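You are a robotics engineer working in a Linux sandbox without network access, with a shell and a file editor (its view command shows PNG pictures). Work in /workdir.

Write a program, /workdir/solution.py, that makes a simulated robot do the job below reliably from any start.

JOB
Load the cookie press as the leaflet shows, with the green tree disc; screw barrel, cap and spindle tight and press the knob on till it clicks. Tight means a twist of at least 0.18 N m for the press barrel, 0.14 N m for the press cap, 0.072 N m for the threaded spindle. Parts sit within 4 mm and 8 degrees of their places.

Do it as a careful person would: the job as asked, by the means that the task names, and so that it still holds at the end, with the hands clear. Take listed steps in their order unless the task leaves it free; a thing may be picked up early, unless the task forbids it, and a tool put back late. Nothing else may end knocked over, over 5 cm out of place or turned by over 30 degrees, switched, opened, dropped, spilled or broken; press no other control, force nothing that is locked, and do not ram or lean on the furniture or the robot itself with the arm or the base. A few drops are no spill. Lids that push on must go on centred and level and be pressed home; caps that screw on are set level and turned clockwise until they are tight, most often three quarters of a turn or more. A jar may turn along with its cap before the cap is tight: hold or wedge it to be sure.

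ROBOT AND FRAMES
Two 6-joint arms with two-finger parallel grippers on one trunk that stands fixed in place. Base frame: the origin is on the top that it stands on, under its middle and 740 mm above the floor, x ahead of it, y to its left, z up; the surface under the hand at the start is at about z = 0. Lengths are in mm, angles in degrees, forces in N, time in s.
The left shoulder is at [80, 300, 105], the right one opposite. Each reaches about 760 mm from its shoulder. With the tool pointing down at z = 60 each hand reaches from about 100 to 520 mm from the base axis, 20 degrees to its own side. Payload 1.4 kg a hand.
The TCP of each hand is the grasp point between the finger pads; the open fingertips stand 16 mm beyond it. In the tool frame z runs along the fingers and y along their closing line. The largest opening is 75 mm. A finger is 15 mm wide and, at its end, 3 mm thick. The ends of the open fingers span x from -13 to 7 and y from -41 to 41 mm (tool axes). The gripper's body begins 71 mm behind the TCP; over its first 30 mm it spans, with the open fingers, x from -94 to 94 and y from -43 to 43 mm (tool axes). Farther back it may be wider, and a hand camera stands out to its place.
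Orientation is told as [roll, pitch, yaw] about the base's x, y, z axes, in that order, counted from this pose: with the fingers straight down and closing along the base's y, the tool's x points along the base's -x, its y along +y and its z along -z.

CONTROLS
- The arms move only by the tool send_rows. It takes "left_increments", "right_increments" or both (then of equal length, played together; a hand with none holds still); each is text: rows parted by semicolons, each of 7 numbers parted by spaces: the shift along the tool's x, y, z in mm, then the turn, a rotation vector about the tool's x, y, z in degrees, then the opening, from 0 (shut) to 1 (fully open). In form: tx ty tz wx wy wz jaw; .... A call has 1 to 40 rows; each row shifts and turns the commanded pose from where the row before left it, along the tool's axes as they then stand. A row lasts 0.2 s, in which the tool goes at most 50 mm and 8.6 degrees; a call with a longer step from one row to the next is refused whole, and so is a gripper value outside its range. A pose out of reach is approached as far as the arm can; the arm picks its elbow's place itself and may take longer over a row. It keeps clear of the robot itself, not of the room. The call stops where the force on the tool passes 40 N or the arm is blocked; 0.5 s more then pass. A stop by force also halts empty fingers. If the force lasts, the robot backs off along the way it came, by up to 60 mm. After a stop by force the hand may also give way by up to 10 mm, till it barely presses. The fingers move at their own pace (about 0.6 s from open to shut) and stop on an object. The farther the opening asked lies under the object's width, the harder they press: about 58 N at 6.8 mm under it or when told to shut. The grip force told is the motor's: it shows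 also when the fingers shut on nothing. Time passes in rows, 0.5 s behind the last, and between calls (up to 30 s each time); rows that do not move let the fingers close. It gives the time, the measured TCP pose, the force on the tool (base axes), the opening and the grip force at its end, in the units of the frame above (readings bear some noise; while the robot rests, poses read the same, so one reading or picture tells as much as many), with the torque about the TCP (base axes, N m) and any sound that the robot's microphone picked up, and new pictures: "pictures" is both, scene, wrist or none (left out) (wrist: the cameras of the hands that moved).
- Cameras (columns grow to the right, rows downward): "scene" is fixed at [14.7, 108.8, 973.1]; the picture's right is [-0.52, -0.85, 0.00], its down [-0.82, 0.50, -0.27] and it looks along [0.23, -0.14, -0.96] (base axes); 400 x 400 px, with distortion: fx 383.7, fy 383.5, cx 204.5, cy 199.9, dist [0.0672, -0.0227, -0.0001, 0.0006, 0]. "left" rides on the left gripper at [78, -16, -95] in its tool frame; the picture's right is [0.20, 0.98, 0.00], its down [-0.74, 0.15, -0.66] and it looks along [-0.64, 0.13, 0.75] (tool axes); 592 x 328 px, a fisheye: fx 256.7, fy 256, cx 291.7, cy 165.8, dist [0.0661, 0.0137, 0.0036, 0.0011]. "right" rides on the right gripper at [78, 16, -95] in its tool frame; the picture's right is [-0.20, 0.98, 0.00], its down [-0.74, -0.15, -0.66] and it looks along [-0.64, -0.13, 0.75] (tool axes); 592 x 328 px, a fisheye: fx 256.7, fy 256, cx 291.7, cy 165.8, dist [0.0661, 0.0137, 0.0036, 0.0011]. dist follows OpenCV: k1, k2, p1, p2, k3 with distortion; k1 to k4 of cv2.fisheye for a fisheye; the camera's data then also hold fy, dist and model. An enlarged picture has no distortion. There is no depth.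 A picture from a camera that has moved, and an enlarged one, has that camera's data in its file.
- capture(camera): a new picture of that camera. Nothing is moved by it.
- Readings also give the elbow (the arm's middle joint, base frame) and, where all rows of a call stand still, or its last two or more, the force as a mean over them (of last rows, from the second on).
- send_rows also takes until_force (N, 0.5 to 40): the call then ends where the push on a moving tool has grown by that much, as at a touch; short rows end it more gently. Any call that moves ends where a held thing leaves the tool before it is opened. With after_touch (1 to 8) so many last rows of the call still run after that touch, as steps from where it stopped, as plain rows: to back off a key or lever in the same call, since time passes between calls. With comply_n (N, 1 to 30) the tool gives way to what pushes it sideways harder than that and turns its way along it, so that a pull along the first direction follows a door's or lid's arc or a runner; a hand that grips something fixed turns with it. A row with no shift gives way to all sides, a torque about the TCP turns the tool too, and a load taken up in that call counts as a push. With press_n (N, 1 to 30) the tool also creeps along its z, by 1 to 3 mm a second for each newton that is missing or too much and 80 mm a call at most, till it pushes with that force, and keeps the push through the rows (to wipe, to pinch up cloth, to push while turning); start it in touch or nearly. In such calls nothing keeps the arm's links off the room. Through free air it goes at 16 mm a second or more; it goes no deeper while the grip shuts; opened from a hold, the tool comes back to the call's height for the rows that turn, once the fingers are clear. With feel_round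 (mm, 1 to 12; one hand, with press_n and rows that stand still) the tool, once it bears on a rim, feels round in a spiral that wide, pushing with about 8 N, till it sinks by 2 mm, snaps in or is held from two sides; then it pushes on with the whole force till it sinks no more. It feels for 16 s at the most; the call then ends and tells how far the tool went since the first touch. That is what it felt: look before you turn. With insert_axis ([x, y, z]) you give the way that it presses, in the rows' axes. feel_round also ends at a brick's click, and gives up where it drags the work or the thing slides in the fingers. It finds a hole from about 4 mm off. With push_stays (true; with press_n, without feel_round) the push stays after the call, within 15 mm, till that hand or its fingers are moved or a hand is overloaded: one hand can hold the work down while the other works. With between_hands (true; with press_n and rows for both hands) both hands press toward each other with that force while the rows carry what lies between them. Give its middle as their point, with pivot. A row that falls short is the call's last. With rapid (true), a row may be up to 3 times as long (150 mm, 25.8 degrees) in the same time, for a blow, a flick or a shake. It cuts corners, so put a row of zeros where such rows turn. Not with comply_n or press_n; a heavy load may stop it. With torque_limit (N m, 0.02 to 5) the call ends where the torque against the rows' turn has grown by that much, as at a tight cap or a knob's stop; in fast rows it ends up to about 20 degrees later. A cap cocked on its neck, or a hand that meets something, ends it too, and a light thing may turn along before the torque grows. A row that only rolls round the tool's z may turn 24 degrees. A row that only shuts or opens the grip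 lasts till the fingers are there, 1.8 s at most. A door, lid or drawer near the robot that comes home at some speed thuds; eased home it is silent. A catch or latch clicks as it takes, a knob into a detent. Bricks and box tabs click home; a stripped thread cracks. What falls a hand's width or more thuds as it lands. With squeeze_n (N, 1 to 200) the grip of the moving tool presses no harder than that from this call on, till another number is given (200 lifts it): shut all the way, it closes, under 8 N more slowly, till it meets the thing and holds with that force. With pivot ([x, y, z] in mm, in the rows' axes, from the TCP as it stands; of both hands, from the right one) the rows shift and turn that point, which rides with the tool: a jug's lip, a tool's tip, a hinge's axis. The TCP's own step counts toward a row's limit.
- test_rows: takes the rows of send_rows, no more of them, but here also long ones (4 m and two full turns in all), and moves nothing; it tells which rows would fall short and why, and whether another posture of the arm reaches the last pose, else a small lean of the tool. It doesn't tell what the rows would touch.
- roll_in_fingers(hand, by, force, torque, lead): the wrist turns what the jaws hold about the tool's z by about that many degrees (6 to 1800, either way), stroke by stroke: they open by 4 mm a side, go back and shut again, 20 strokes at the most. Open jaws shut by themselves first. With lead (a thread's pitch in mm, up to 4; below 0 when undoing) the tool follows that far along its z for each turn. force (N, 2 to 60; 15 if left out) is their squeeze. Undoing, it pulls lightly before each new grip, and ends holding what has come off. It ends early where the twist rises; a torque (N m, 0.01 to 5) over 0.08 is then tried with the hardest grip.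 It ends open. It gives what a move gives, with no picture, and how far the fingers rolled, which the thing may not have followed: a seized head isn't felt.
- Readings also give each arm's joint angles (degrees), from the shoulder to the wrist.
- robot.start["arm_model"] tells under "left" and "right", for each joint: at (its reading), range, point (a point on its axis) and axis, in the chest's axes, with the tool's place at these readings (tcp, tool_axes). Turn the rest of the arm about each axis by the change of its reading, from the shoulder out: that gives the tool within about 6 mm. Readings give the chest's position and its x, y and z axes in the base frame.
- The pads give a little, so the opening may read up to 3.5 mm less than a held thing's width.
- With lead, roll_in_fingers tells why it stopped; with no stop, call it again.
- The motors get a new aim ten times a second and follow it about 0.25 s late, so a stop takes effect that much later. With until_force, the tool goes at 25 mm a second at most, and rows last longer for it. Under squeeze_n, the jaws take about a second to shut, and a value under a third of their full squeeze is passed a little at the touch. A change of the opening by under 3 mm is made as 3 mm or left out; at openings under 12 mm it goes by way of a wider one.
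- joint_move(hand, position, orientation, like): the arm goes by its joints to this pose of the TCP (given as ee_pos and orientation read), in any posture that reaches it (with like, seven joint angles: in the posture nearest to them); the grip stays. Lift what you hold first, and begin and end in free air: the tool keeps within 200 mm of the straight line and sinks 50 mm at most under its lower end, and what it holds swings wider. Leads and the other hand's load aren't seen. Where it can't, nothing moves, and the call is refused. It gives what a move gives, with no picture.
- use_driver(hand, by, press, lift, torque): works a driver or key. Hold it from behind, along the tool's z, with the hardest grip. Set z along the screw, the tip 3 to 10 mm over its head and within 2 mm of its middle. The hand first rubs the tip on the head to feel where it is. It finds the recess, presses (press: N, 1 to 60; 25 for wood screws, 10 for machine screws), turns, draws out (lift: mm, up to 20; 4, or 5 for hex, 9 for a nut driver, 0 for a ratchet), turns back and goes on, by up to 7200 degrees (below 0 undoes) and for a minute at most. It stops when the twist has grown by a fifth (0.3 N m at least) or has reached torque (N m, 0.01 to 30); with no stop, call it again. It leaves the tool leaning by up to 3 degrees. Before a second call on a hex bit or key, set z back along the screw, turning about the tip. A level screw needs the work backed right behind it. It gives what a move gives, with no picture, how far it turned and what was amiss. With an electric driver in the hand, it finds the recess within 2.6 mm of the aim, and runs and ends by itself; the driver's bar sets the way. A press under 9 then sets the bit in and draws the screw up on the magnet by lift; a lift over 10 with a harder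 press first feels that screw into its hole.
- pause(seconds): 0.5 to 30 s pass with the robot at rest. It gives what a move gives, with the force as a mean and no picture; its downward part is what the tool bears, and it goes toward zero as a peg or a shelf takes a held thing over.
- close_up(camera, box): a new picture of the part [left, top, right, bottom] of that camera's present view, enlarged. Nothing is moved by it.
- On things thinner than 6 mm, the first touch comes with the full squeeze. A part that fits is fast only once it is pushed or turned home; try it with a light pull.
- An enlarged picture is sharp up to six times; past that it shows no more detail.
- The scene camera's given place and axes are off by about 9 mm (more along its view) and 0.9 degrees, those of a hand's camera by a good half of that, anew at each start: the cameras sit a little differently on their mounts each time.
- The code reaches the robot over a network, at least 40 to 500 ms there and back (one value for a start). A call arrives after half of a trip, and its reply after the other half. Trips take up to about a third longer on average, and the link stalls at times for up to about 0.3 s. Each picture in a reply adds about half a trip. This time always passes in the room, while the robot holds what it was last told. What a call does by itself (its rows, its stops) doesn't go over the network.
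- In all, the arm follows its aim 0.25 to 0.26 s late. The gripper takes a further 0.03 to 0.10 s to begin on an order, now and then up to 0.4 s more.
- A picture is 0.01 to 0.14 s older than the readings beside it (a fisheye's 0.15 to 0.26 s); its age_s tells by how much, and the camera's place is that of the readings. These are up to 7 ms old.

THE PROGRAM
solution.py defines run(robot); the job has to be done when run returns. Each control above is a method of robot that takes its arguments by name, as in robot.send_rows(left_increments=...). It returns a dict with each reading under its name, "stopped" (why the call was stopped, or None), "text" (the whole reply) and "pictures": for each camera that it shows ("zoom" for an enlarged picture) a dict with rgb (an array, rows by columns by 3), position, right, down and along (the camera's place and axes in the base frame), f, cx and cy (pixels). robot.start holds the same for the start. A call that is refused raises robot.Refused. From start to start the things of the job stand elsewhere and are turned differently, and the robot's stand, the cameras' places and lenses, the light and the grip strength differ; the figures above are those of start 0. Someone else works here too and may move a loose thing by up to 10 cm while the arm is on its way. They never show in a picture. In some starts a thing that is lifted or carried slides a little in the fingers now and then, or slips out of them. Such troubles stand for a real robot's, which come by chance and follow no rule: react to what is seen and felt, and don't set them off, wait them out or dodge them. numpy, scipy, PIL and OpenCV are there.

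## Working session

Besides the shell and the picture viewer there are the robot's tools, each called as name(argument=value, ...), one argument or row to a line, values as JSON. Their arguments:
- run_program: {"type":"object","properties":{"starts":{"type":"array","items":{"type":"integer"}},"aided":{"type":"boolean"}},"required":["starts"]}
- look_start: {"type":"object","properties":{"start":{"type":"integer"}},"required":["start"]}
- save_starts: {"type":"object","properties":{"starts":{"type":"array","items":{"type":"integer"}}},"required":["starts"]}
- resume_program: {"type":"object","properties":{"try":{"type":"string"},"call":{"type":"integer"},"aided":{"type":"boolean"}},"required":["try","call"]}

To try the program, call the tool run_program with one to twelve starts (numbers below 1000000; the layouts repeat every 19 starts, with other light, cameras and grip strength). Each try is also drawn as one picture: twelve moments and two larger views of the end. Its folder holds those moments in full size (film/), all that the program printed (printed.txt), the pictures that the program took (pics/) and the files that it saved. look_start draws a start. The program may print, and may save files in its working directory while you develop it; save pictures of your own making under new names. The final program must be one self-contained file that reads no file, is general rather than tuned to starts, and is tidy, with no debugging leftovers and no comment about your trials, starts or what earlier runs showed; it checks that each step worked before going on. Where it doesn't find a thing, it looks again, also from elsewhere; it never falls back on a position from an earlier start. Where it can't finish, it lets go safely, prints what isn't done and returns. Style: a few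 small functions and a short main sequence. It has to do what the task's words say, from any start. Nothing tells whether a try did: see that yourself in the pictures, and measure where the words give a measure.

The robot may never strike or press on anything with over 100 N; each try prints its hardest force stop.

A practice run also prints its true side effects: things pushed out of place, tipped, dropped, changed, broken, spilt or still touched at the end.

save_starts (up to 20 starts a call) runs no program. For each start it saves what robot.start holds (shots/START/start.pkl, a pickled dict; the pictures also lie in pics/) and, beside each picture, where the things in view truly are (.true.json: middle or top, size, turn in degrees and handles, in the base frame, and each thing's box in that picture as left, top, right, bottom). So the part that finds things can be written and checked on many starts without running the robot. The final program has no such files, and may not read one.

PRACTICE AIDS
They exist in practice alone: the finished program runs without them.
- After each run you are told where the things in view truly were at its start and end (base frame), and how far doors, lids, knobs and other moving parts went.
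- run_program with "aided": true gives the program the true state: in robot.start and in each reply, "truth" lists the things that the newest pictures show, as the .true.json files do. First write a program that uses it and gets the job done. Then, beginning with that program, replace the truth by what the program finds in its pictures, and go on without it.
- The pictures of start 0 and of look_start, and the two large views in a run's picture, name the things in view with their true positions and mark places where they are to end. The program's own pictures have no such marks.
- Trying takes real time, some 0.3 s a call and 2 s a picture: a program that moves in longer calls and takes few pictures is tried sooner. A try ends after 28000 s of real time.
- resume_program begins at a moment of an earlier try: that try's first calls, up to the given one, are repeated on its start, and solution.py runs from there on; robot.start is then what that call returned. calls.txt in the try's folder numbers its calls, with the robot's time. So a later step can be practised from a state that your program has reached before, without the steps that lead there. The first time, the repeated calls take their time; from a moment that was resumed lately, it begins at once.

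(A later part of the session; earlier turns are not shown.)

```bash
cd /workdir; cat src/m_survey.py src/n_look.py; cat harness.py
```

```text
# ---------------------------------------------------------------- survey

# For the left arm, mirrored for the right: the tool's x, y, z, yaw, pitch and lean.
LOOKOUTS = [(320, 300, 160, 0, 0, 0), (210, 330, 165, -80, 5, 12), (215, 280, 160, -10, 3, 0),
            (250, 130, 160, -20, 0, 0), (220, 30, 170, -100, 5, 25), (160, 80, 270, -45, 35, 0),
            (220, 160, 190, 0, 40, -30), (260, 330, 270, -55, 35, 25)]
PARKING = (200, 450, 280, 50, 35, 0)


def station(arm, x, y, z, yaw, pitch, lean):
    return pose([x, y * arm.side, z], facing(yaw * arm.side, pitch, lean * arm.side))


def park(arms):
    """Takes arms out of the way. Each plans its next move as if the other were parked too."""
    for arm in arms:
        if not arm.parked:
            arm.shun = arm.other.bulk(arm.other.q)
            arm.travel(station(arm, *PARKING))
        arm.parked, arm.shun = True, arm.other.bulk(arm.other.joints(station(arm.other, *PARKING))[0])


def tour(arm, attempt):
    """Pictures from an arm's lookouts. These shift from one attempt to the next, and rise over what is in the way."""
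    views, random = [], np.random.default_rng(attempt)
    for lookout in LOOKOUTS:
        lookout = lookout + min(attempt, 1) * random.uniform(-1, 1, 6) * [25, 25, 0, 15, 0, 0]
        for rise in (0, 50, 100):
            tool = station(arm, *lookout + rise * np.array([0, 0, 1, 0, 0.25, 0]))
            if arm.joints(tool)[1] > 1 and arm.clearance(arm.joints(tool)[0], arm.width) > 15:
                arm.travel(tool)
                views.append(arm.view(arm.robot.capture(camera=arm.name)["pictures"][arm.name]))
                break
    park([arm])
    return views


def chart(table, views, but=(), missed=None):
    """Maps the parts that lie about. One that the views hardly show stays where it was, unless it was missed there."""
    votes, known = colour_votes(views, table), table.parts
    table.parts = {part.name: part for part in but if part} if known and known["ring"] in but else {}
    for name in COLOURS:
        part = known.get(name) or Part(name)
        before = part.frame
        if part not in but and find(table, part, views, votes) < 0.14 and before is not None and name != missed:
            part.frame = before
        part.confirmed = name == missed and norm(part.middle - carry(before, part.height / 2 * UP)) < 10
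        table.parts[name] = part
        for stand, (owner, level) in zip(table.stands, (("disc", POST), ("spindle", BOARD))):
            upright = abs(part.axis[2]) > 0.95 and abs(outline([part])[:, 2].min() - level - 3) < 8
            if name == owner and part not in but and (upright or before is None):
                stand.frame = pose(part.middle * [1, 1, 0])
        if name == "ring":
            table.press = table.press or [part]
            table.stack(part.middle, part.height / 2)
            table.top = part.at(0)[2]
    table.floor = BOARD


def first_survey(arms, table):
    views = []
    for arm, other in itertools.permutations(arms):
        arm.other, arm.shun = other, other.bulk(other.q)
        arm.glide(pose([-10, 0, 150 - arm.aim[2, 3]]) @ arm.aim, 12)
        views += tour(arm, 0)
    calibrate(arms, views)
    table.leaflet = find_leaflet(views)
    chart(table, views)


def search(arms, table, name):
    """Surveys the table anew for a missing thing, well clear of where a missing press may stand."""
    fixtures = table.fixtures
    if name == "press":
        top = max(outline(table.press)[:, 2])
        table.fixtures = fixtures + [pillar("unknown", table.press[0].at(0), 120, top)]
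    table.floor = TALLEST
    try:
        park(arms)
        views = [view for arm in arms for view in tour(arm, table.failures)]
    finally:
        table.fixtures, table.floor = fixtures, BOARD
    placed = [arm.load for arm in arms] + table.press[int(name == "press"):]
    chart(table, views, placed, "ring" if name == "press" else name)


# ---------------------------------------------------------------- looking closely

Vantage = namedtuple("Vantage", "score arm tool")


def vantages(arms, parts, points, way, slant):
    """Poses for a hand's camera to see points of some parts from, at a slant to a direction, the best first."""
    middle, distance = (points.max(0) + points.min(0)) / 2, 125 + 0.7 * np.ptp(points, axis=0).max()
    frames, options = pose(middle, facing(*grid(YAWS[::2], np.arange(-20, 61, 10), (-25, 0, 25)))), []
    for arm, back in itertools.product(arms, (0, 50, 100)):
        view = View(arm, arm.lens)
        spot = arm.mount[:3, 3] * [1, 0, 1] + (distance + back) * turn((-12 if arm.load else -28) * Y) @ UP
        tools = frames @ pose(-spot)
        lines = (tools @ arm.mount)[:, :3, 3] - middle
        off = np.abs(angle(lines, way) - slant)
        tools, lines, off = tools[off < 25], lines[off < 25], off[off < 25]
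        free = arm.table.gap(middle + lines[:, None] * np.linspace(0.2, 1, 9)[:, None], [arm.load, *parts]).min(-1)
        score = np.minimum(np.minimum(arm.ease(tools, arm.span), free + 2), 20) - off / 2.5 - effort(arm, tools)
        score -= 25 * (1 - view.clear(view.project(carry(view.tool @ np.linalg.inv(tools), points[::4]))).mean(-1))
        options += map(Vantage, score - 4 * arm.parked - back / 20, itertools.repeat(arm), tools)
    return sorted(options, key=lambda option: -option.score)


def effort(arm, tools):
    """What it costs to turn the hand to each pose. After a failure chance adds to it, so that others get a turn."""
    chance = np.random.default_rng(arm.table.failures).uniform(0, 2 * min(arm.table.failures, 2), len(tools))
    return 0.015 * norm(turn_of(tools[:, :3, :3] @ arm.tool[:3, :3].T)) + chance


def go(arm, tool):
    """Takes one hand to a pose, with the other out of its way."""
    park([arm.other])
    arm.travel(tool)


def find_near(part, view, shift, tilt, others, least):
    """Fits a part to an enlarged picture as it should stand, or else leaning any way."""
    start, middle = part.frame, part.middle
    for lean in [np.zeros(3), *(20 * turn(YAWS[::10, None] * part.axis) @ start[:3, 0])]:
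        part.frame = swing(middle, lean) @ start
        if sight([part], [view], shift, tilt, pose(middle), others, least):
            return
    part.frame = start
    raise Missing(part.name)


def find_exactly(arm, part):
    view = arm.zoom(outline([part]), 30)
    find_near(part, view, (3, 3, 1.8), 3, arm.table.around(part), FAINTLY if part.confirmed else SURELY)


def find_press(table, views, height, but):
    """Finds the press without one part in enlarged pictures, most exactly about a height."""
    table.stack(np.append(table.press[0].at(0)[:2], table.top), 0)
    seen = sight(table.shell(but), views, (2.5, 2.5, 1.2), (0.4, 0.4, 0), table.seat(height), [but, *table.press])
    table.stack(table.press[0].at(height), height)
    table.top += 0.2 * np.clip(table.press[0].at(0)[2] - table.top, -2, 2)
    return seen


def rim_edge(part, view, radius, height):
    """How marked an edge there is at a radius of the barrel's end, once that end is fitted to the view."""
    fit([part], [view], 1.5, (1, 1, 0), part.frame @ pose(height * UP))
    radii = np.arange(20, 24, 0.1)
    pixels = view.project(part.circle(radii, height))
    tones = cv2.remap(view.tones, pixels.astype(np.float32), None, cv2.INTER_LINEAR)
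    steps = norm(np.gradient(ndimage.uniform_filter1d(tones, 3, 0), axis=0)) * view.clear(pixels).all(0)
    return (steps / (steps.max(0) + 0.01)).mean(1)[np.abs(radii - radius) < 0.25].max()


def right_way(arm, part):
    """Whether the barrel's top is where it is thought to be. That end alone is chamfered inside."""
    start, view = part.frame, arm.zoom(part.circle(part.radius, part.height))
    chamfered = rim_edge(part, view, 21.8, part.height)
    part.reverse()
    plain = rim_edge(part, view, 21, 0)
    part.frame = start
    return chamfered > plain


def tell_ends(arms, part):
    """Finds the barrel's foot, which alone takes the ring's thread."""
    foot, top = (vantages(arms, [part], part.circle(part.radius, height), way, 32)[0]
                 for height, way in ((0, -part.axis), (part.height, part.axis)))
    if foot.score > top.score:
        top = foot
        part.reverse()
    go(top.arm, top.tool)
    find_exactly(top.arm, part)
    if not right_way(top.arm, part):
        part.reverse()


def astray(table, part, height):
    """How far a part's foot is beside the press's axis, how far above a height, and how much it leans."""
    offset = part.at(0) - table.seat(height)[:3, 3]
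    return norm(offset[:2]), offset[2], angle(part.axis, UP)


def at_press(table, part):
    return norm((part.middle - table.press[0].middle)[:2]) < 15


def colours(view, points):
    """The red, green and blue of those points that lie in the picture and beside the fingers."""
    columns, rows = np.rint(view.project(points)[view.clear(view.project(points))]).astype(int).T
    return view.rgb[rows, columns].T


def colour_shows(view, part, press):
    """Whether the disc or the dough lies in the press. The walls mirror them, so colour tells more than edges."""
    if part.name == "disc":
        rim, floor = (colours(view, press[0].circle(*circle)) for circle in ((26, 22), (19, 12)))
        return np.sum(rim[1] > rim[0]) <= 0.03 * rim.shape[1] and np.sum(floor[1] > floor[0]) > floor.shape[1] / 2
    top = part.circle(np.array([5, 10, 15]), part.height).reshape(-1, 3)
    red = colours(view, top[~press[-1].hides(top, view.eye)])[0]
    return np.sum(red > 0.55 * np.median(view.rgb[..., 0])) > 0.7 * len(red)


def inspect(arms, table, part):
    """Checks that a part which the hand has left rests in the press. If not, it no longer counts to it."""
    place = PLACES[part.name]
    _, arm, tool = vantages(arms, table.press, outline(table.press), UP, place.slant)[0]
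    go(arm, tool)
    view = arm.zoom(outline(table.press))
    if not find_press(table, [view], place.rim, part) and not table.press[0].confirmed:
        raise Missing("press")
    table.press[0].confirmed = False
    table.press.remove(part)
    if part.name not in ("disc", "dough"):
        find_near(part, view, (1, 1, 2), 0.5 if part.name in INNER else 2, table.press, FAINTLY)
    elif not colour_shows(view, part, table.press):
        raise Missing(part.name)
    aside, above, lean = astray(table, part, place.rest)
    if part.name == "barrel" and above < -2.6 and not right_way(arm, part):
        part.reverse()
        raise Trouble("the barrel is upside down")
    if aside > 4.5 or above > 4 or lean > 6:
        raise Trouble(f"the {part.name} sits {above:.0f} mm high, {aside:.0f} mm aside and {lean:.0f} degrees askew")
    table.add(part, part.level)


"""dev wrapper round core.run: logs steps, fits and truth"""
from off import *
import builtins
def pack(v):
    d={k:x for k,x in v.__dict__.items() if k not in ('tones','arm','other','rgb','fingers')}
    d['jpg']=cv2.imencode('.jpg',v.rgb,[1,95,cv2.IMWRITE_JPEG_SAMPLING_FACTOR,cv2.IMWRITE_JPEG_SAMPLING_FACTOR_444])[1]; d['mask']=cv2.imencode('.png',v.fingers.astype(np.uint8))[1]; return d
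def unpack(f):
    vs,before,shift,tilt,pivot,others,more,caller,T,after=pickle.load(open(f,'rb')); views=[]
    for d in vs:
        v=View.__new__(View); v.__dict__.update(d); v.rgb=cv2.imdecode(d['jpg'],1); v.fingers=cv2.imdecode(d['mask'],0)>0; views.append(v)
    parts=[Part(n,frame=f) for n,f,_ in before]
    for p,b in zip(parts,before): p.dent=b[2]
    return types.SimpleNamespace(parts=parts,views=views,shift=shift,tilt=tilt,pivot=pivot,others=[Part(n,frame=f) for n,f in others],more=more,caller=caller,T=T,after=after)
def install(robot,pics=True):
    st=types.SimpleNamespace(n=0,table=None,arms=None)
    def T(n):
        t=robot.truth
        if n not in t or 'ring' not in t: return ''
        r=np.array(t['ring']['centre'],float); c=np.array(t[n]['centre'],float)
        return f"| T {c-r*[1,1,0] if norm((c-r)[:2])<30 and n!='ring' else c} t{t[n]['tilt']:.0f} y{t[n]['yaw']:.0f}"
    plain=core.sight; pm=core.match; last=[]
    def match(*a):
        m=pm(*a); last.append(round(float(m),2)); return m
    core.match=match
    def sight(parts,views,shift,tilt,pivot,others,*more):
        p=parts[0]; c0=p.middle; a0=p.axis; last.clear(); before=[(b.name,b.frame,b.dent) for b in parts]; ok=plain(parts,views,shift,tilt,pivot,others,*more); st.n+=1; name=f'f{robot.n:03d}_{st.n:03d}_{p.name}'
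        if pics: pickle.dump(([pack(v) for v in views],before,shift,tilt,pivot,[(b.name,b.frame) for b in others if b.name.split()[-1] in SECTIONS and b not in parts],more,sys._getframe(1).f_code.co_name,robot.truth,p.frame),open(name+'.pkl','wb'))
        if pics: cv2.imwrite(name+'.jpg',np.hstack([draw(v,parts,others=others) for v in views]),[1,85])
        log('  fit',name,sys._getframe(1).f_code.co_name,'' if ok else 'FAILED',last,'at',np.round(p.at(0),1),'moved',np.round(p.middle-c0,1),'tilt',round(angle(p.axis,UP),1),'by',round(angle(p.axis,a0),1),T(p.name)); return ok
    core.sight=sight
    def wrap(name,before=None,after=None):
        f=getattr(core,name)
        def g(*a,**k):
            if before: log('>>',name,robot.n,before(*a,**k))
            r=f(*a,**k)
            if after: log('<<',name,after(r,*a,**k))
            return r
        setattr(core,name,g)
    pitch=lambda h:round(np.degrees(np.arctan2(-h[0,2],-h[2,2])))
    wrap('stance',None,lambda r,arms,p,aside:f'{r.arm.name} score {r.score:.1f} pitch {pitch(np.linalg.inv(r.tool))} aside {aside}' if r.arm else f'none score 0 pitch - aside {aside}')
    wrap('best_turner',None,lambda r,arms,p,g:f'{r[0].name} pitch {pitch(r[1])} span {core.free_turn(r[0],p,r[1])[1]}')
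    wrap('vantages',None,lambda r,*a:f'{r[0].arm.name} score {r[0].score:.1f}')
    enter=core.Watcher.__enter__
    def wenter(w):
        enter(w); line=(w.arm.aim@w.arm.mount)[:3,3]-w.table.press[0].at(w.rim)
        log('<< watcher',w.arm.name,'NONE' if w.arm.parked else f'dist {norm(line):.0f} slant {angle(line,UP):.0f} ease {float(w.arm.ease(w.arm.aim,OPEN)):.0f} side {90-abs(90-angle(line*[1,1,0],w.holder.tool[:3,1]*[1,1,0])):.0f}'); return w
    core.Watcher.__enter__=wenter
    wrap('rim_edge',None,lambda r,p,v,rad,h:f'{rad} {r:.2f}')
    wrap('tell_ends',None,lambda r,a,p:f'axis {np.round(p.axis,2)} {T(p.name)}')
    wrap('lay_aside',lambda a:a.load.name)
    wrap('withdraw',lambda a:a.name)
    wrap('take',None,lambda r,a,p,**k:f'{r.name} w {r.width} {T(p.name)}')
    wrap('colour_shows',None,lambda r,*a:r)
    wrap('astray',None,lambda r,tb,p,h:f'{np.round(r,1)} {T(p.name)}')
    wrap('stroke',None,lambda r,arm,p,h,s,sp,f:f'{s-r:.0f} deg {np.array(p.twists[-6:])} base {np.median(p.twists[:15]):.2f} {T("ring")} {T(p.name)}')
    wrap('search',lambda a,t,n:n)
    wrap('put_in',lambda a:a.load.name+' '+a.name)
    def chart(r,tb,views,*a):
        pickle.dump(([freeze(v) for v in views],robot.start,tb),open(f'survey{robot.n}.pkl','wb'))
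        return ' '.join(f'{n} {np.round(p.middle)} t{angle(p.axis,UP):.0f}' for n,p in tb.parts.items())
    wrap('chart',None,chart); wrap('find',None,lambda r,t,p,*a:f'{p.name} {r:.2f}')
    def begin(arms,tb,part):
        if pics: mark(robot,arms,tb,'at_'+part.name)
        return part.name.upper()+f' cpu {time.process_time():.0f}'
    wrap('assemble',begin,lambda r,a,t,p:T(p.name))
    look=core.Watcher.look
    def wlook(w):
        r=look(w); a=w.part.at(0)-w.table.seat(0)[:3,3]; log('<< look',r,'est',np.round(a,1),'drift',np.round(carry(w.drift,w.part.at(0))-w.part.at(0),1),T(w.part.name)); return r
    core.Watcher.look=wlook
    def pr(*a): builtins.print(*a); log('!!',*a)
    core.print=pr
def mark(robot,arms,tb,name):
    keep=[(a.robot,a.reply) for a in arms]
    for a in arms: a.robot=None; a.reply=None
    pickle.dump((arms,tb,robot.n,robot.truth),open(f'{name}.pkl','wb'))
    for a,k in zip(arms,keep): a.robot,a.reply=k
def dev_run(robot):
    robot=Spy(robot); install(robot)
    try: core.run(robot)
    except Exception: log(traceback.format_exc()); print(traceback.format_exc()[-900:])
    log('END',robot.n,robot.clock,f'cpu {time.process_time():.0f}')
def dev_resume(robot,path,step,last='knob'):
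    robot=Spy(robot); arms,tb,robot.n,robot.truth=pickle.load(open(f'/workdir/runs/{path}/at_{step}.pkl','rb')); install(robot)
    for a in arms: a.robot=robot
    try:
        for n in list(PLACES)[list(PLACES).index(step):list(PLACES).index(last)+1]: core.assemble(arms,tb,tb.parts[n])
        park(arms)
    except Exception: log(traceback.format_exc()); print(traceback.format_exc()[-900:])
```

```bash
cd /workdir; cat src/b_cam.py src/c_calib.py src/e_fit.py src/f_find.py
```

```text
# ---------------------------------------------------------------- cameras

def camera_pose(picture):
    return pose(picture["position"], turn(turn_of(np.array([picture[key] for key in ("right", "down", "along")]).T)))


class View:
    """A hand camera's picture with the posture that it was taken in."""

    def __init__(self, arm, picture):
        self.arm, self.q, self.width, self.rgb = arm, arm.q, arm.width, picture["rgb"]
        self.focus = np.array([picture["f"], picture.get("fy", picture["f"])])
        self.centre = np.array([picture["cx"], picture["cy"]])
        self.fisheye = picture["dist"] if picture.get("model") == "fisheye" else None
        self.grain = self.focus[0] / arm.lens["f"] / 2 if self.fisheye is None else 1.0
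        self.other = None       # the other arm, if its hand is in view
        self.place()

    def place(self, drift=np.eye(4)):
        self.__dict__.pop("fingers", None)
        self.tool = drift @ self.arm.links.forward(self.q + self.arm.offsets)[0]
        self.frame = self.tool @ self.arm.mount
        self.eye = self.frame[:3, 3]

    def bend(self, off_axis):
        return np.polyval(np.append(self.fisheye[::-1], 1), off_axis ** 2)

    def project(self, points):
        local = (points - self.eye) @ self.frame[:3, :3]
        side = norm(local[..., :2]) + 1e-9
        off_axis = np.arctan2(side, local[..., 2])
        if self.fisheye is None:
            radius = np.tan(np.minimum(off_axis, 1.5))
        else:
            radius = off_axis * self.bend(off_axis)
        return self.centre + self.focus * local[..., :2] * (radius / side)[..., None]

    def rays(self, pixels):
        """Directions of sight in the camera's own axes."""
        flat = (pixels - self.centre) / self.focus
        radius = norm(flat)[..., None]
        off_axis = np.arctan(radius)
        if self.fisheye is not None:
            for _ in range(12):
                off_axis = radius / self.bend(off_axis)
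        return np.concatenate([unit(flat) * np.sin(off_axis), np.cos(off_axis)], -1)

    def inside(self, pixels, border=2):
        return np.all((pixels > border) & (pixels < np.array(self.rgb.shape[1::-1]) - 1 - border), -1)

    @cached_property
    def fingers(self):
        """The pixels that the fingers cover."""
        mask = np.zeros(self.rgb.shape[:2], np.uint8)
        fingers = list(carry(self.tool, finger_corners(self.width + 1.5)))
        if self.other:
            both = carry(self.other.tool, finger_corners(self.other.width))
            fingers.append(min(both, key=lambda cuts: norm(cuts[0, 0] - self.eye)))
        for cuts in self.project(np.array(fingers)):
            for lower, upper in zip(cuts, cuts[1:]):
                corners = np.concatenate([lower, upper]).clip(-9000, 9000)
                cv2.fillConvexPoly(mask, cv2.convexHull(corners.astype(np.int32)), 1)
        return ndimage.distance_transform_edt(1 - mask) < 0.012 * self.focus[0] if mask.any() else mask > 0

    def clear(self, pixels):
        """Which pixels lie in the picture and beside the fingers."""
        inside = self.inside(pixels)
        columns, rows = np.moveaxis(np.where(inside[..., None], pixels + 0.5, 0).astype(int), -1, 0)
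        return inside & ~self.fingers[rows, columns]

    @cached_property
    def tones(self):
        """Brightness and two hues, on scales that shade and colour cast only shift."""
        red, green, blue = np.moveaxis(np.log(self.rgb + np.float32(12)), -1, 0)
        return np.stack([(red + green + blue) / 3, 1.5 * (red - green), 1.2 * (green - blue)], -1)

    def slopes(self, blur):
        """The tones' steps to the right and downward, at a blur in pixels."""
        smooth = cv2.GaussianBlur(self.tones, (0, 0), blur) * np.float32(2.5 * blur / 8)
        return cv2.Sobel(smooth, -1, 1, 0), cv2.Sobel(smooth, -1, 0, 1)


# ---------------------------------------------------------------- calibration

FINGERTIPS = np.array([[5.3, -38.6, 15.0], [5.3, 38.6, 15.0]])     # open, in the tool's frame


def matched_rays(views):
    """For pairs of views, the rays to the features that both show."""
    sift, matcher = cv2.SIFT_create(900, contrastThreshold=0.015), cv2.BFMatcher()
    features = []
    for view in views:
        points, looks = sift.detectAndCompute(cv2.cvtColor(view.rgb, cv2.COLOR_RGB2GRAY), None)
        features.append((view.rays(np.array([p.pt for p in points]) - 0.25), looks))
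    for i, j in itertools.combinations(range(len(views)), 2):
        pairs = [(m.queryIdx, m.trainIdx) for m, rival in matcher.knnMatch(features[i][1], features[j][1], k=2)
                 if m.distance < 0.72 * rival.distance]
        pairs = np.array(pairs, int).reshape(-1, 2)
        a, b = features[i][0][pairs[:, 0]], features[j][0][pairs[:, 1]]
        moved = angle(a, b) > 1
        if moved.sum() >= 15:
            yield i, j, a[moved], b[moved]


def fingertip_rays(views):
    """Rays to the tips of the open fingers, which stay dark and in place while the hand moves."""
    view, zoom = views[0], 4
    grey = np.percentile([v.rgb[..., 0] for v in views], 75, axis=0).astype(np.float32)
    grey = cv2.resize(grey, None, fx=zoom, fy=zoom, interpolation=cv2.INTER_CUBIC)
    rays = []
    for tip in FINGERTIPS:
        end, root = view.project(carry(view.tool, np.array([tip, tip - 15 * UP])))
        corner = ((end - 40) * zoom).astype(int)
        patch = grey[corner[1]:corner[1] + 80 * zoom, corner[0]:corner[0] + 80 * zoom]
        dark = patch < (np.percentile(patch, 4) + np.median(patch)) / 2
        labels = ndimage.label(dark)[0]
        finger = labels == np.bincount(labels[-1][labels[-1] > 0], minlength=1).argmax()
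        pixels = (np.argwhere(finger)[:, ::-1] + corner + 0.5) / zoom - 0.5
        reach = pixels @ unit(end - root)
        rays.append(view.rays(pixels[reach > reach.max() - 1.2].mean(0)))
    return np.array(rays)


def calibrate(arms, views):
    """Finds each arm's joint offsets and camera mount, such that all views agree.

    The unknowns are six offsets and six mount errors an arm, and each view's play in the joints.
    """
    pairs = list(matched_rays(views))
    if len(pairs) < 2 * len(views):
        raise Trouble("the hand cameras show too little to calibrate the arms by")
    tips = [fingertip_rays([v for v in views if v.arm is arm]) for arm in arms]
    mounts = [arm.mount for arm in arms]
    spread = np.concatenate([[1.5, 0.7, 1, 2.5, 2.5, 2.5, 5, 5, 5, 0.5, 0.5, 0.5]] * len(arms)
                            + [[0.12, 0.08, 0.1, 0.2, 0.2, 0.2]] * len(views))
    owner = [arms.index(view.arm) for view in views]
    columns = [np.r_[12 * k:12 * k + 12, 12 * len(arms) + 6 * i + np.arange(6)] for i, k in enumerate(owner)]

    def mount(k, x):
        return pose(mounts[k][:3, 3] + x[..., 6:9], turn(x[..., 9:12]) @ mounts[k][:3, :3])

    def nudged(x):
        return x + 1e-3 * np.eye(len(x) + 1, len(x), -1)

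    def add(where, misses, tolerance, weight):
        slope = (misses[1:] - misses[0]) / 1e-3
        weighted = slope * weight / (1 + (misses[0] / tolerance) ** 2) ** 2
        np.add.at(curvature, np.ix_(where, where), weighted @ slope.T)
        np.add.at(gradient, where, weighted @ misses[0])

    x = np.zeros(len(spread))
    for tolerance in np.r_[np.geomspace(4, 0.2, 12), 0.2, 0.2]:
        curvature, gradient = np.diag(spread ** -2), x / spread ** 2
        frames = []
        for view, k, where in zip(views, owner, columns):
            y = nudged(x[where])
            frames.append(view.arm.links.forward(view.q + y[:, :6] + y[:, 12:])[0] @ mount(k, y))
        for i, j, a, b in pairs:
            one, other = frames[i][np.r_[0:19, [0] * 18]], frames[j][np.r_[[0] * 19, 1:19]]
            base = unit(other[:, None, :3, 3] - one[:, None, :3, 3])
            a, b = a @ np.swapaxes(one[:, :3, :3], 1, 2), b @ np.swapaxes(other[:, :3, :3], 1, 2)
            gap = np.sum(np.cross(a, b) * base, -1) / np.hypot(norm(np.cross(a, base)), norm(np.cross(b, base)))
            add(np.r_[columns[i], columns[j]], np.degrees(gap), tolerance, 0.3 / tolerance ** 2)
        for k, seen in enumerate(tips):
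            where = np.arange(12 * k, 12 * k + 12)
            expected = unit(carry(np.linalg.inv(mount(k, nudged(x[where]))), FINGERTIPS))
            add(where, np.degrees(expected - seen).reshape(13, -1), 10 * tolerance, 40)
        x -= np.linalg.solve(curvature, gradient)
    for k, arm in enumerate(arms):
        arm.offsets, arm.mount = x[12 * k:12 * k + 6], mount(k, x[12 * k:12 * k + 12])
    for i, view in enumerate(views):
        view.q = view.q + x[columns[i][12:]]
        view.place()


# ---------------------------------------------------------------- fitting parts to pictures

BINS = 81       # offsets at which an edge is looked for
# The match of each part where an enlarged picture shows it plainly, and the shares of that which tell
# that it is there at all, and where it is when it is known to be there.
PLAIN = {"ring": 0.35, "disc": 0.48, "barrel": 0.38, "dough": 0.49, "piston": 0.5, "cap": 0.58, "spindle": 0.38,
         "knob": 0.5}
SURELY, FAINTLY = 0.74, 0.54


def evidence(part, view, others, reach):
    """For each edge point that the view shows: how the picture changes across it, within reach mm.

    Returns the edge strengths by offset, the points, and the directions of the offsets.
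    """
    points, directions = part.edges(view.eye, 2.0)
    seen = view.clear(view.project(points))
    for body in dict.fromkeys([part, *others]):
        if seen.any():
            seen[seen] = ~body.hides(points[seen], view.eye)
    points, directions = points[seen], directions[seen]
    dent = part.frame[:3, :3] @ part.dent
    points = points - np.outer((points - part.at(0)) @ dent, unit(dent))
    pixels, normals = view.project(points), unit(np.cross(directions, view.eye - points))
    if not len(points):
        return np.zeros((0, BINS)), points, normals
    square = unit(view.project(points + directions) - pixels) @ [[0, 1], [-1, 0]]
    scale = np.sum((view.project(points + normals) - pixels) * square, -1)
    spots = pixels[:, None] + (square * scale[:, None])[:, None] * np.linspace(-reach, reach, BINS)[:, None]
    blur = max(np.median(np.abs(scale)) * reach / 16, 0.6 * view.grain)
    gx, gy = (cv2.remap(slope, spots.astype(np.float32), None, cv2.INTER_LINEAR) for slope in view.slopes(blur))
    crossing = norm(gx * square[:, None, :1] + gy * square[:, None, 1:])
    running = norm(gy * square[:, None, :1] - gx * square[:, None, 1:])
    strength = np.maximum(crossing - 1.5 * running, 0) * view.clear(spots)
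    return np.sqrt(strength / (strength + 0.15)), points, normals


def match(parts, views, others, reach):
    """How well the parts' edges meet those in the views, against what lies within reach mm of them."""
    strength = np.concatenate([evidence(part, view, [*parts, *others], reach)[0] for part in parts for view in views])
    middle = strength[:, BINS // 2 - 6:BINS // 2 + 7]
    return np.sum(middle.max(1) - np.median(strength, 1)) / (len(strength) + 25 * len(views))


def fit(parts, views, shift, tilt, pivot, others=(), rounds=(1, 0.5, 0.25, 0.12)):
    """Moves parts, as one body, to where their edges best meet those in the views.

    They may lie off by about shift along and tilt about the pivot's axes.
    """
    spread, random = np.r_[shift * np.ones(3), tilt * np.ones(3)] + 1e-3, np.random.default_rng(0)
    size = max(norm(part.middle - pivot[:3, 3]) + max(part.height / 2, part.radius) for part in parts)
    gone = np.zeros(6)
    for share in rounds:
        scatter = spread * share
        reach = max(2.5 * scatter[:3].max() + np.radians(scatter[3:].max()) * size, 1.5)
        found = [evidence(part, view, [*parts, *others], reach) for part in parts for view in views]
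        strength, points, normals = map(np.concatenate, zip(*found))
        if len(strength) < 20:
            return
        table = np.pad(strength - np.percentile(strength, 30, axis=1, keepdims=True), ((0, 0), (1, 1)))
        levers = np.radians(np.cross(points - pivot[:3, 3], normals))
        slopes = np.c_[normals @ pivot[:3, :3], levers @ pivot[:3, :3]] * (BINS - 1) / 2 / reach
        step, cover = np.zeros(6), np.diag(scatter ** 2)
        for _ in range(8):
            steps = random.multivariate_normal(step, cover, 400, method="eigh")
            bins = np.clip(steps @ slopes.T + (BINS + 2) / 2, 0, BINS + 1).astype(int)
            merit = table[np.arange(len(table)), bins].mean(1)
            best = steps[np.argsort(merit - 0.002 * np.sum(((gone + steps) / spread) ** 2, -1))[-30:]]
            step, cover = best.mean(0), np.cov(best.T) + 0.05 * cover
        gone += step
        motion = pivot @ pose(step[:3], turn(step[3:])) @ np.linalg.inv(pivot)
        pivot = motion @ pivot
        for part in parts:
            part.frame = motion @ part.frame


def sight(parts, views, shift, tilt, pivot, others, least=FAINTLY):
    """Fits parts to enlarged pictures, first close by and then farther off. False if these don't show them."""
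    start = [part.frame for part in parts]
    best, carried = (least * PLAIN[parts[0].name], start), np.linalg.inv(start[0]) @ pivot
    for scale in (1, 3):
        if scale > 1:
            fit(parts, views, scale * np.array(shift), scale * np.array(tilt), pivot, others, (1, 0.6, 0.35))
        fit(parts, views, shift, tilt, parts[0].frame @ carried, others)
        gone = np.linalg.solve(pivot, parts[0].frame @ carried)[:3, 3]
        merit = match(parts, views, others, 3) - 0.01 * norm(gone / shift) - 0.005 * (scale - 1)
        best = max(best, (merit, [part.frame for part in parts]), key=lambda option: option[0])
        for part, frame in zip(parts, start):
            part.frame = frame
    for part, frame in zip(parts, best[1]):
        part.frame = frame
    return best[1] is not start


# ---------------------------------------------------------------- finding things

# Colours against the table's wood: the mean and the spread of brightness and two hues.
LOOKS = {
    "green": [(-0.4, -1.15, 0.2), (0.3, 0.25, 0.12)],
    "yellow": [(0, -0.5, 0.8), (0.3, 0.15, 0.22)],
    "red": [(-0.5, 1.25, -0.18), (0.3, 0.28, 0.1)],
    "orange": [(-0.8, 0.42, 0.3), (0.35, 0.13, 0.16)],
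    "cream": [(0, -0.105, 0.15), (0.3, 0.03, 0.09)],
    "grey": [(-0.3, 0.01, -0.16), (0.45, 0.035, 0.09)],
}
WOOD, PAPER = (0.25, 0.025, 0.06), (0.15, 0.025, 0.05)       # the spreads of the two backgrounds
COLOURS = {"disc": "green", "cross disc": "yellow", "star disc": "red", "knob": "red", "cap": "orange",
           "ring": "orange", "dough": "cream", "barrel": None, "piston": "grey", "spindle": "grey"}
SPARES = ("cross disc", "star disc")
VOXEL, CORNER, GRID = 4, np.array([80, -480, 2]), (120, 240, 32)
VOXELS = (np.moveaxis(np.indices(GRID), 0, -1) * VOXEL + CORNER).astype(np.float32)
RESTS = [UP, -UP] + [turn(yaw * UP) @ turn(tilt * Y) @ UP for tilt, step in ((45, 45), (90, 15))
                     for yaw in range(0, 360, step)]


def backgrounds(view, table):
    """The pixels that look toward the table's top, and those that look toward the leaflet."""
    rays = view.rays(np.indices(view.rgb.shape[1::-1]).T) @ view.frame[:3, :3].T
    ground = view.eye + rays * (view.eye[2] / np.maximum(-rays[..., 2:], 1e-3))
    frame, half = table.leaflet
    eye, along = carry(np.linalg.inv(frame), view.eye), rays @ frame[:3, :3]
    face = eye + along * ((-half[0] - eye[0]) / np.maximum(along[..., :1], 1e-3))
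    paper = np.all(np.abs(face[..., 1:]) < half[1:] + [10, 5], -1) & (carry(frame, face)[..., 2] > 0)
    top = np.all((ground[..., :2] > [20, -600]) & (ground[..., :2] < [600, 600]), -1) & ~paper
    return top & ~view.fingers, paper & ~view.fingers


def colour_shares(view, top, paper):
    """For each pixel, how likely it has each of the looks."""
    tones = cv2.GaussianBlur(view.tones, (0, 0), 0.8) - np.median(view.tones[top], axis=0)
    tones[..., 1] -= 0.65 * tones[..., 2]

    def odds(mean, spread):
        return np.exp(-np.sum(((tones - mean) / spread) ** 2, -1) / 2) / np.prod(spread)
    rivals = 3 + 3 * odds(0, WOOD)
    if paper.any():
        rivals += 30 * paper * odds(np.median(tones[paper], axis=0), PAPER)
    looks = np.stack([odds(*look) for look in LOOKS.values()], -1)
    return (looks / (looks + rivals[..., None])).astype(np.float32)


def colour_votes(views, table):
    """For each look, in what share of the views each voxel over the table shows it."""
    votes, count = np.zeros((*GRID, len(LOOKS)), np.float32), np.full(GRID, 2, np.float32)
    for view in views:
        (top, paper), pixels = backgrounds(view, table), view.project(VOXELS)
        if top.sum() < 3000:
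            continue
        seen = view.inside(pixels)
        columns, rows = np.moveaxis(np.where(seen[..., None], pixels + 0.5, 0).astype(int), -1, 0)
        seen &= (top | paper)[rows, columns]
        votes[seen] += colour_shares(view, top, paper)[rows[seen], columns[seen]]
        count += seen
    return dict(zip(LOOKS, np.moveaxis(votes / count[..., None], -1, 0)))


def peaks(score, count=4):
    """The best cells of a map of the table, as their scores and places."""
    for _ in range(count):
        cell = np.array(np.unravel_index(score.argmax(), score.shape))
        yield score.max(), np.append(CORNER[:2] + cell * VOXEL, 0)
        score[tuple(slice(max(k - 8, 0), k + 9) for k in cell)] = -1


def coloured_places(part, votes):
    """Likely ways for a part to rest on the table: with its colour within it, and none of it around."""
    part.frame = pose(-part.height / 2 * UP)
    cloud = np.random.default_rng(0).uniform(-1, 1, (30000, 3)) * (np.array([part.radius] * 2 + [part.height / 2]) + 12)
    gap = part.gap(cloud)
    inner, outer = cloud[gap < 0][:150], cloud[(gap > 5) & (gap < 12)][:150]
    layers = np.pad(np.moveaxis(votes, 2, 0), ((0, 0), (20, 20), (20, 20)))

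    def mean(points):
        cells = np.rint((points - CORNER * UP) / VOXEL).astype(int) + [20, 20, 0]
        cells = cells[(cells[:, 2] >= 0) & (cells[:, 2] < GRID[2])]
        return sum(layers[z, x:x + GRID[0], y:y + GRID[1]] for x, y, z in cells) / len(cells)

    for axis, floor in itertools.product(RESTS, (4, POST) if part.height < 5 else (6,)):
        frame = standing((0, 0, 0), axis)
        frame = lifted(frame, floor - carry(frame, inner)[:, 2].min())
        for score, place in peaks(mean(carry(frame, inner)) - mean(carry(frame, outer))):
            yield score * (1.5 if axis[2] == 1 else 1), pose(place) @ frame @ part.frame


def lying_places(part, views):
    """Likely places of a lying tube, which mirrors the table: each edge votes for the axis it would outline."""
    votes, levels = np.zeros((2, 2, 24, *GRID[:2])), (part.radius, part.radius + BOARD)
    for view in views:
        gx, gy = (slope[..., 0] for slope in view.slopes(1.0))
        edge = cv2.Canny((1000 * gx).astype(np.int16), (1000 * gy).astype(np.int16), 50, 100, L2gradient=True) > 0
        edge &= ~view.fingers
        pixels = np.argwhere(edge)[:, ::-1]
        rays, beside = (view.rays(p) @ view.frame[:3, :3].T for p in (pixels, pixels + unit(np.c_[gy[edge], -gx[edge]])))
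        normals = unit(np.cross(rays, beside))
        yaws = np.degrees(np.arctan2(normals[:, 0], -normals[:, 1])) % 180
        normals *= np.sign(np.sum(normals * np.cross(turn(yaws[:, None] * UP) @ X, rays), -1))[:, None]
        for k, side in np.ndindex(2, 2):
            start = view.eye + (2 * side - 1) * part.radius * normals
            far = (start[:, 2] - levels[k]) / np.maximum(-rays[:, 2], 1e-3)
            cells = ((start + rays * far[:, None] - CORNER)[:, :2] / VOXEL + 0.5)
            votes[k, side] += np.histogramdd(np.c_[yaws / 7.5, cells], [np.arange(n + 1) for n in votes.shape[2:]])[0]
    votes = ndimage.gaussian_filter1d(np.sqrt(votes), 0.6, 2, mode="wrap")
    cells = np.moveaxis(np.indices((33, 33)) - 16, 0, -1) * VOXEL
    for k, j in np.ndindex(2, 24):
        axis = turn(7.5 * (j + 0.5) * UP) @ X
        off = cells @ np.cross(UP, axis)[:2]
        line = (np.abs(cells @ axis[:2]) < part.height / 2) * (np.exp(-off ** 2 / 12) - 0.35 * np.exp(-off ** 2 / 100))
        for score, place in peaks(np.minimum(*(cv2.filter2D(side, -1, line) for side in votes[k, :, j]))):
            yield score, standing(place + levels[k] * UP - part.height / 2 * axis, axis)


def best_views(part, views, count=8):
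    def worth(view):
        return view.clear(view.project(outline([part]))).mean() / norm(view.eye - part.middle)
    return sorted(views, key=worth)[-count:]


def find(table, part, views, votes):
    """Stands a part where it best fits the views, and tells how well it does."""
    if part.name == "barrel":
        places, shift = lying_places(part, views), (2.5, 2.5, 10)
    else:
        votes = votes[COLOURS[part.name]].copy()
        votes[votes > 0.05] *= table.gap(VOXELS[votes > 0.05], table.stands) > 2
        if part.name in SPARES:
            votes *= norm(VOXELS - table.stands[0].middle) < 120
        places, shift = coloured_places(part, votes), (5, 5, 3)
    if part in table.press:
        places, shift = ((score, pose([*frame[:2, 3], table.top])) for score, frame in places), (5, 5, 0.5)
    tried, options = [], [(0, -1, part.frame)]
    for score, part.frame in sorted(places, key=lambda place: -place[0]):
        if len(tried) == 10 or (tried and score < 0.6 * options[1][1]):
            break
        if table.gap(part.middle[None], table.stands) > 8 and not any(
                norm(middle - part.middle) < 25 and abs(axis @ part.axis) > 0.8 for middle, axis in tried):
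            tried.append((part.middle, part.axis))
            near = best_views(part, views)
            fit([part], near, shift, (3, 3, 0), part.centre, rounds=(1, 0.5))
            fit([part], near, np.minimum(shift, 2), (8, 8, 0), part.centre, rounds=(1, 0.5, 0.25))
            options.append((match([part], near, [], 6), score, part.frame))
    merit, _, part.frame = max(options, key=lambda option: option[0] * option[1])
    return merit


def find_leaflet(views):
    """The box round the leaflet, from the features that lie in its leaning plane."""
    points = []
    for i, j, a, b in matched_rays(views):
        a, b, base = a @ views[i].frame[:3, :3].T, b @ views[j].frame[:3, :3].T, views[j].eye - views[i].eye
        square = np.cross(a, b)
        good = (np.abs(unit(square) @ base) < 2) & (norm(square) > 0.15)
        points.append((views[i].eye + a * (np.sum(np.cross(base, b) * square, -1) / norm(square) ** 2)[:, None])[good])
    points = np.concatenate(points)
    points = points[np.all((points > [250, -500, 15]) & (points < [750, 500, 300]), -1)]
    trios = points[np.random.default_rng(0).integers(len(points), size=(500, 3))]
    normals = unit(np.cross(trios[:, 1] - trios[:, 0], trios[:, 2] - trios[:, 0]))
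    near = np.abs(points @ normals.T - np.sum(normals * trios[:, 0], -1)) < 5
    points = points[near[:, (near.sum(0) * (np.abs(normals[:, 0]) > 0.5)).argmax()]]
    normal = np.linalg.svd(points - points.mean(0), full_matrices=False)[2][2]
    back = normal * np.sign(normal[0])
    side = unit(np.cross(UP, back))
    frame = pose(points.mean(0), np.column_stack([back, side, np.cross(back, side)]))
    ends = np.percentile((points - points.mean(0)) @ side, [0.5, 99.5])
    half = np.array([40, np.ptp(ends) / 2 + 25, 160])
    return frame @ pose([half[0] - 2, ends.mean(), half[2] - 10 - frame[2, 3] / frame[2, 2]]), half
```

```bash
cd /workdir; sh lg.sh 033_start62 230 | grep -v "^ #" | sed -n '/assemble.*BARREL/,/assemble.*DOUGH/p' | grep -v "fit f" | cut -c1-220 | head -90; cat lg.sh; ls runs | tail -30
```

```text
>> assemble 78 BARREL cpu 48
<< vantages left score 15.3
<< vantages left score -8.9
<< rim_edge 21.8 0.44
<< rim_edge 21 0.44
<< tell_ends axis [-0.94 -0.34 0. ] | T [324. 190. 32.] t90 y111
<< stance right score 2.4 pitch -65 aside False
<< stance left score 14.0 pitch -85 aside True
<< take left w 46.5 | T [323. 191. 80.] t90 y136
>> lay_aside 89 barrel
** MOVED barrel 92 [311.0, 374.0, 67.0] [311.0, 374.0, 34.0] 90
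<< stance left score 15.5 pitch 63 aside False
!! barrel: the barrel is not where it should be
>> withdraw 102 left
>> withdraw 103 right
>> search 103 barrel
<< find cross disc 0.15
<< find star disc 0.19
<< find knob 0.20
<< find cap 0.28
<< find dough 0.32
<< find barrel 0.20
<< find piston 0.25
<< find spindle 0.27
<< chart ring [201. 20. 13.] t0 disc [201. 20. 14.] t0 cross disc [176. 145. 26.] t2 star disc [179. 267. 26.] t0 knob [ 272. -151. 20.] t2 cap [273. -69. 22.] t1 dough [248. 203. 50.] t1 barrel [321. 369. 23.] t89 pisto
<< vantages left score 14.4
<< vantages left score 11.5
<< rim_edge 21.8 0.40
<< rim_edge 21 0.34
<< tell_ends axis [ 0.29 -0.96 -0.02] | T [325. 377. 24.] t90 y16
<< stance left score 15.5 pitch 63 aside False
<< stance left score 15.5 pitch 63 aside False
!! barrel: the barrel is not where it should be
>> withdraw 149 left
>> withdraw 150 right
>> search 150 barrel
<< find cross disc 0.14
<< find star disc 0.20
<< find knob 0.22
<< find cap 0.27
<< find dough 0.31
<< find barrel 0.24
<< find piston 0.22
<< find spindle 0.30
<< chart ring [201. 20. 13.] t0 disc [201. 20. 14.] t0 cross disc [176. 145. 27.] t1 star disc [179. 267. 26.] t2 knob [ 273. -151. 19.] t2 cap [273. -69. 22.] t2 dough [248. 203. 50.] t1 barrel [321. 368. 24.] t89 pisto
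<< vantages right score 13.2
<< vantages left score 11.7
<< rim_edge 21.8 0.44
<< rim_edge 21 0.39
<< tell_ends axis [ 0.29 -0.96 -0.03] | T [325. 377. 24.] t90 y16
<< stance left score 15.5 pitch 63 aside False
<< stance left score 15.5 pitch 63 aside False
<< take left w 46.5 | T [325. 377. 72.] t90 y17
>> put_in 202 barrel left
<< astray [ 0.5 25.2 0.4] | T [-1. 2. 96.] t1 y104
<< vantages right score 10.1
<< watcher right dist 300 slant 56 ease 26 side 1
<< look (True, True) est [-0.4 1.2 44. ] drift [ 3.1 -0.9 -3. ] | T [-1. 1. 97.] t1 y104
<< astray [ 1.3 17. 0.8] | T [-1. 1. 97.] t1 y104
<< look (True, True) est [-0.7 0.1 26.8] drift [ 1.9 -3.2 -1.9] | T [-1. 0. 80.] t1 y104
<< astray [ 0.8 -0.2 0.2] | T [-1. 0. 80.] t1 y104
<< look (True, True) est [-1.8 0.2 26.8] drift [ 1.7 -3.9 -1.2] | T [-2. 1. 80.] t1 y104
<< astray [ 1.8 -0.2 0.7] | T [-2. 1. 80.] t1 y104
<< look (True, True) est [ 1.1 3.9 25.7] drift [ 2.6 -2.6 -2.1] | T [ 0. 3. 79.] t2 y105
<< astray [ 4.1 -1.3 1.1] | T [ 0. 3. 79.] t2 y105
<< look (True, True) est [-0.4 1.6 26.5] drift [ 2.6 -2.6 -2.4] | T [-1. 1. 80.] t1 y105
<< astray [ 1.7 -0.5 0.5] | T [-1. 1. 80.] t1 y105
<< look (True, True) est [-1.3 0.2 26.9] drift [ 2.3 -3.2 -2.2] | T [-1. 1. 80.] t1 y104
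<< astray [ 1.3 -0.1 0.1] | T [-1. 1. 80.] t1 y104
<< look (True, True) est [ 0.7 -2. 28.4] drift [ 2.1 -3.1 -2.1] | T [ 0. -2. 81.] t1 y104
<< astray [2.2 1.4 0.2] | T [ 0. -2. 81.] t1 y104
<< astray [ 2.2 28.4 0.2] | T [ 0. -2. 81.] t1 y104
<< look (True, True) est [-0.3 -0.4 14.4] drift [ 1. 2.1 -4. ] | T [-1. 0. 70.] t1 y105
<< astray [ 0.5 -3. 0.5] | T [-1. 0. 70.] t1 y105
<< vantages left score 17.3
<< astray [3.4 0. 1.4] | T [ 0. 0. 69.] t0 y104
<< best_turner left pitch 12 span 150
<< stroke 150 deg [0.1 0.1 0.11 0.08 0.15 0.13] base 0.11 | T [207. 21. 19.] t1 y-89 | T [ 1. 0. 76.] t1 y-36
<< stroke 150 deg [0.14 0.11 0.09 0.1 0.09 0.06] base 0.10 | T [205. 23. 15.] t0 y-89 | T [ 0. -1. 71.] t0 y172
<< stroke 150 deg [0.08 0.07 0.13 0.15 0.1 0.08] base 0.10 | T [199. 25. 16.] t0 y-90 | T [ 0. 0. 71.] t0 y25
<< stroke 150 deg [0.1 0.11 0.15 0.12 0.27 0.32] base 0.10 | T [192. 22. 12.] t1 y-132 | T [-1. -1. 66.] t1 y-127
** MOVED ring 317 [179.0, -8.0, 12.0] [187.0, 23.0, 15.0] 3
** MOVED disc 317 [179.0, -8.0, 12.0] [187.0, 23.0, 15.0] 3
** MOVED barrel 317 [178.0, -5.0, 66.0] [185.0, 21.0, 69.0] 3
<< stroke 150 deg [0.24 0.31 0.3 0.22 0.25 0.24] base 0.10 | T [187. 23. 15.] t3 y84 | T [-2. -2. 69.] t3 y88
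** MOVED ring 331 [170.0, -10.0, 12.0] [179.0, 13.0, 13.0] 3
** MOVED disc 331 [170.0, -10.0, 12.0] [179.0, 13.0, 13.0] 3
<< stroke 150 deg [0.27 0.35 0.2 0.31 0.28 0.26] base 0.10 | T [179. 13. 13.] t3 y-64 | T [-3. -2. 66.] t3 y-61
** MOVED ring 344 [164.0, -21.0, 13.0] [175.0, 15.0, 13.0] 4
** MOVED disc 344 [164.0, -21.0, 13.0] [175.0, 15.0, 13.0] 4
# lg.sh RUN : compact log
sed "s/TRUTH ring/T/; s/  */ /g; s/\['stops so far[^]]*\]//" runs/$1/log.txt | cut -c1-${2:-200}
028_start31
028_start32
028_start33
029_start34
029_start35
029_start36
029_start37
029_start38
029_start39
029_start40
029_start41
029_start42
029_start43
029_start44
029_start45
030_start42
031_start42
032_start37
033_start47
033_start48
033_start50
033_start51
033_start53
033_start55
033_start56
033_start57
033_start58
033_start60
033_start62
033_start63
```

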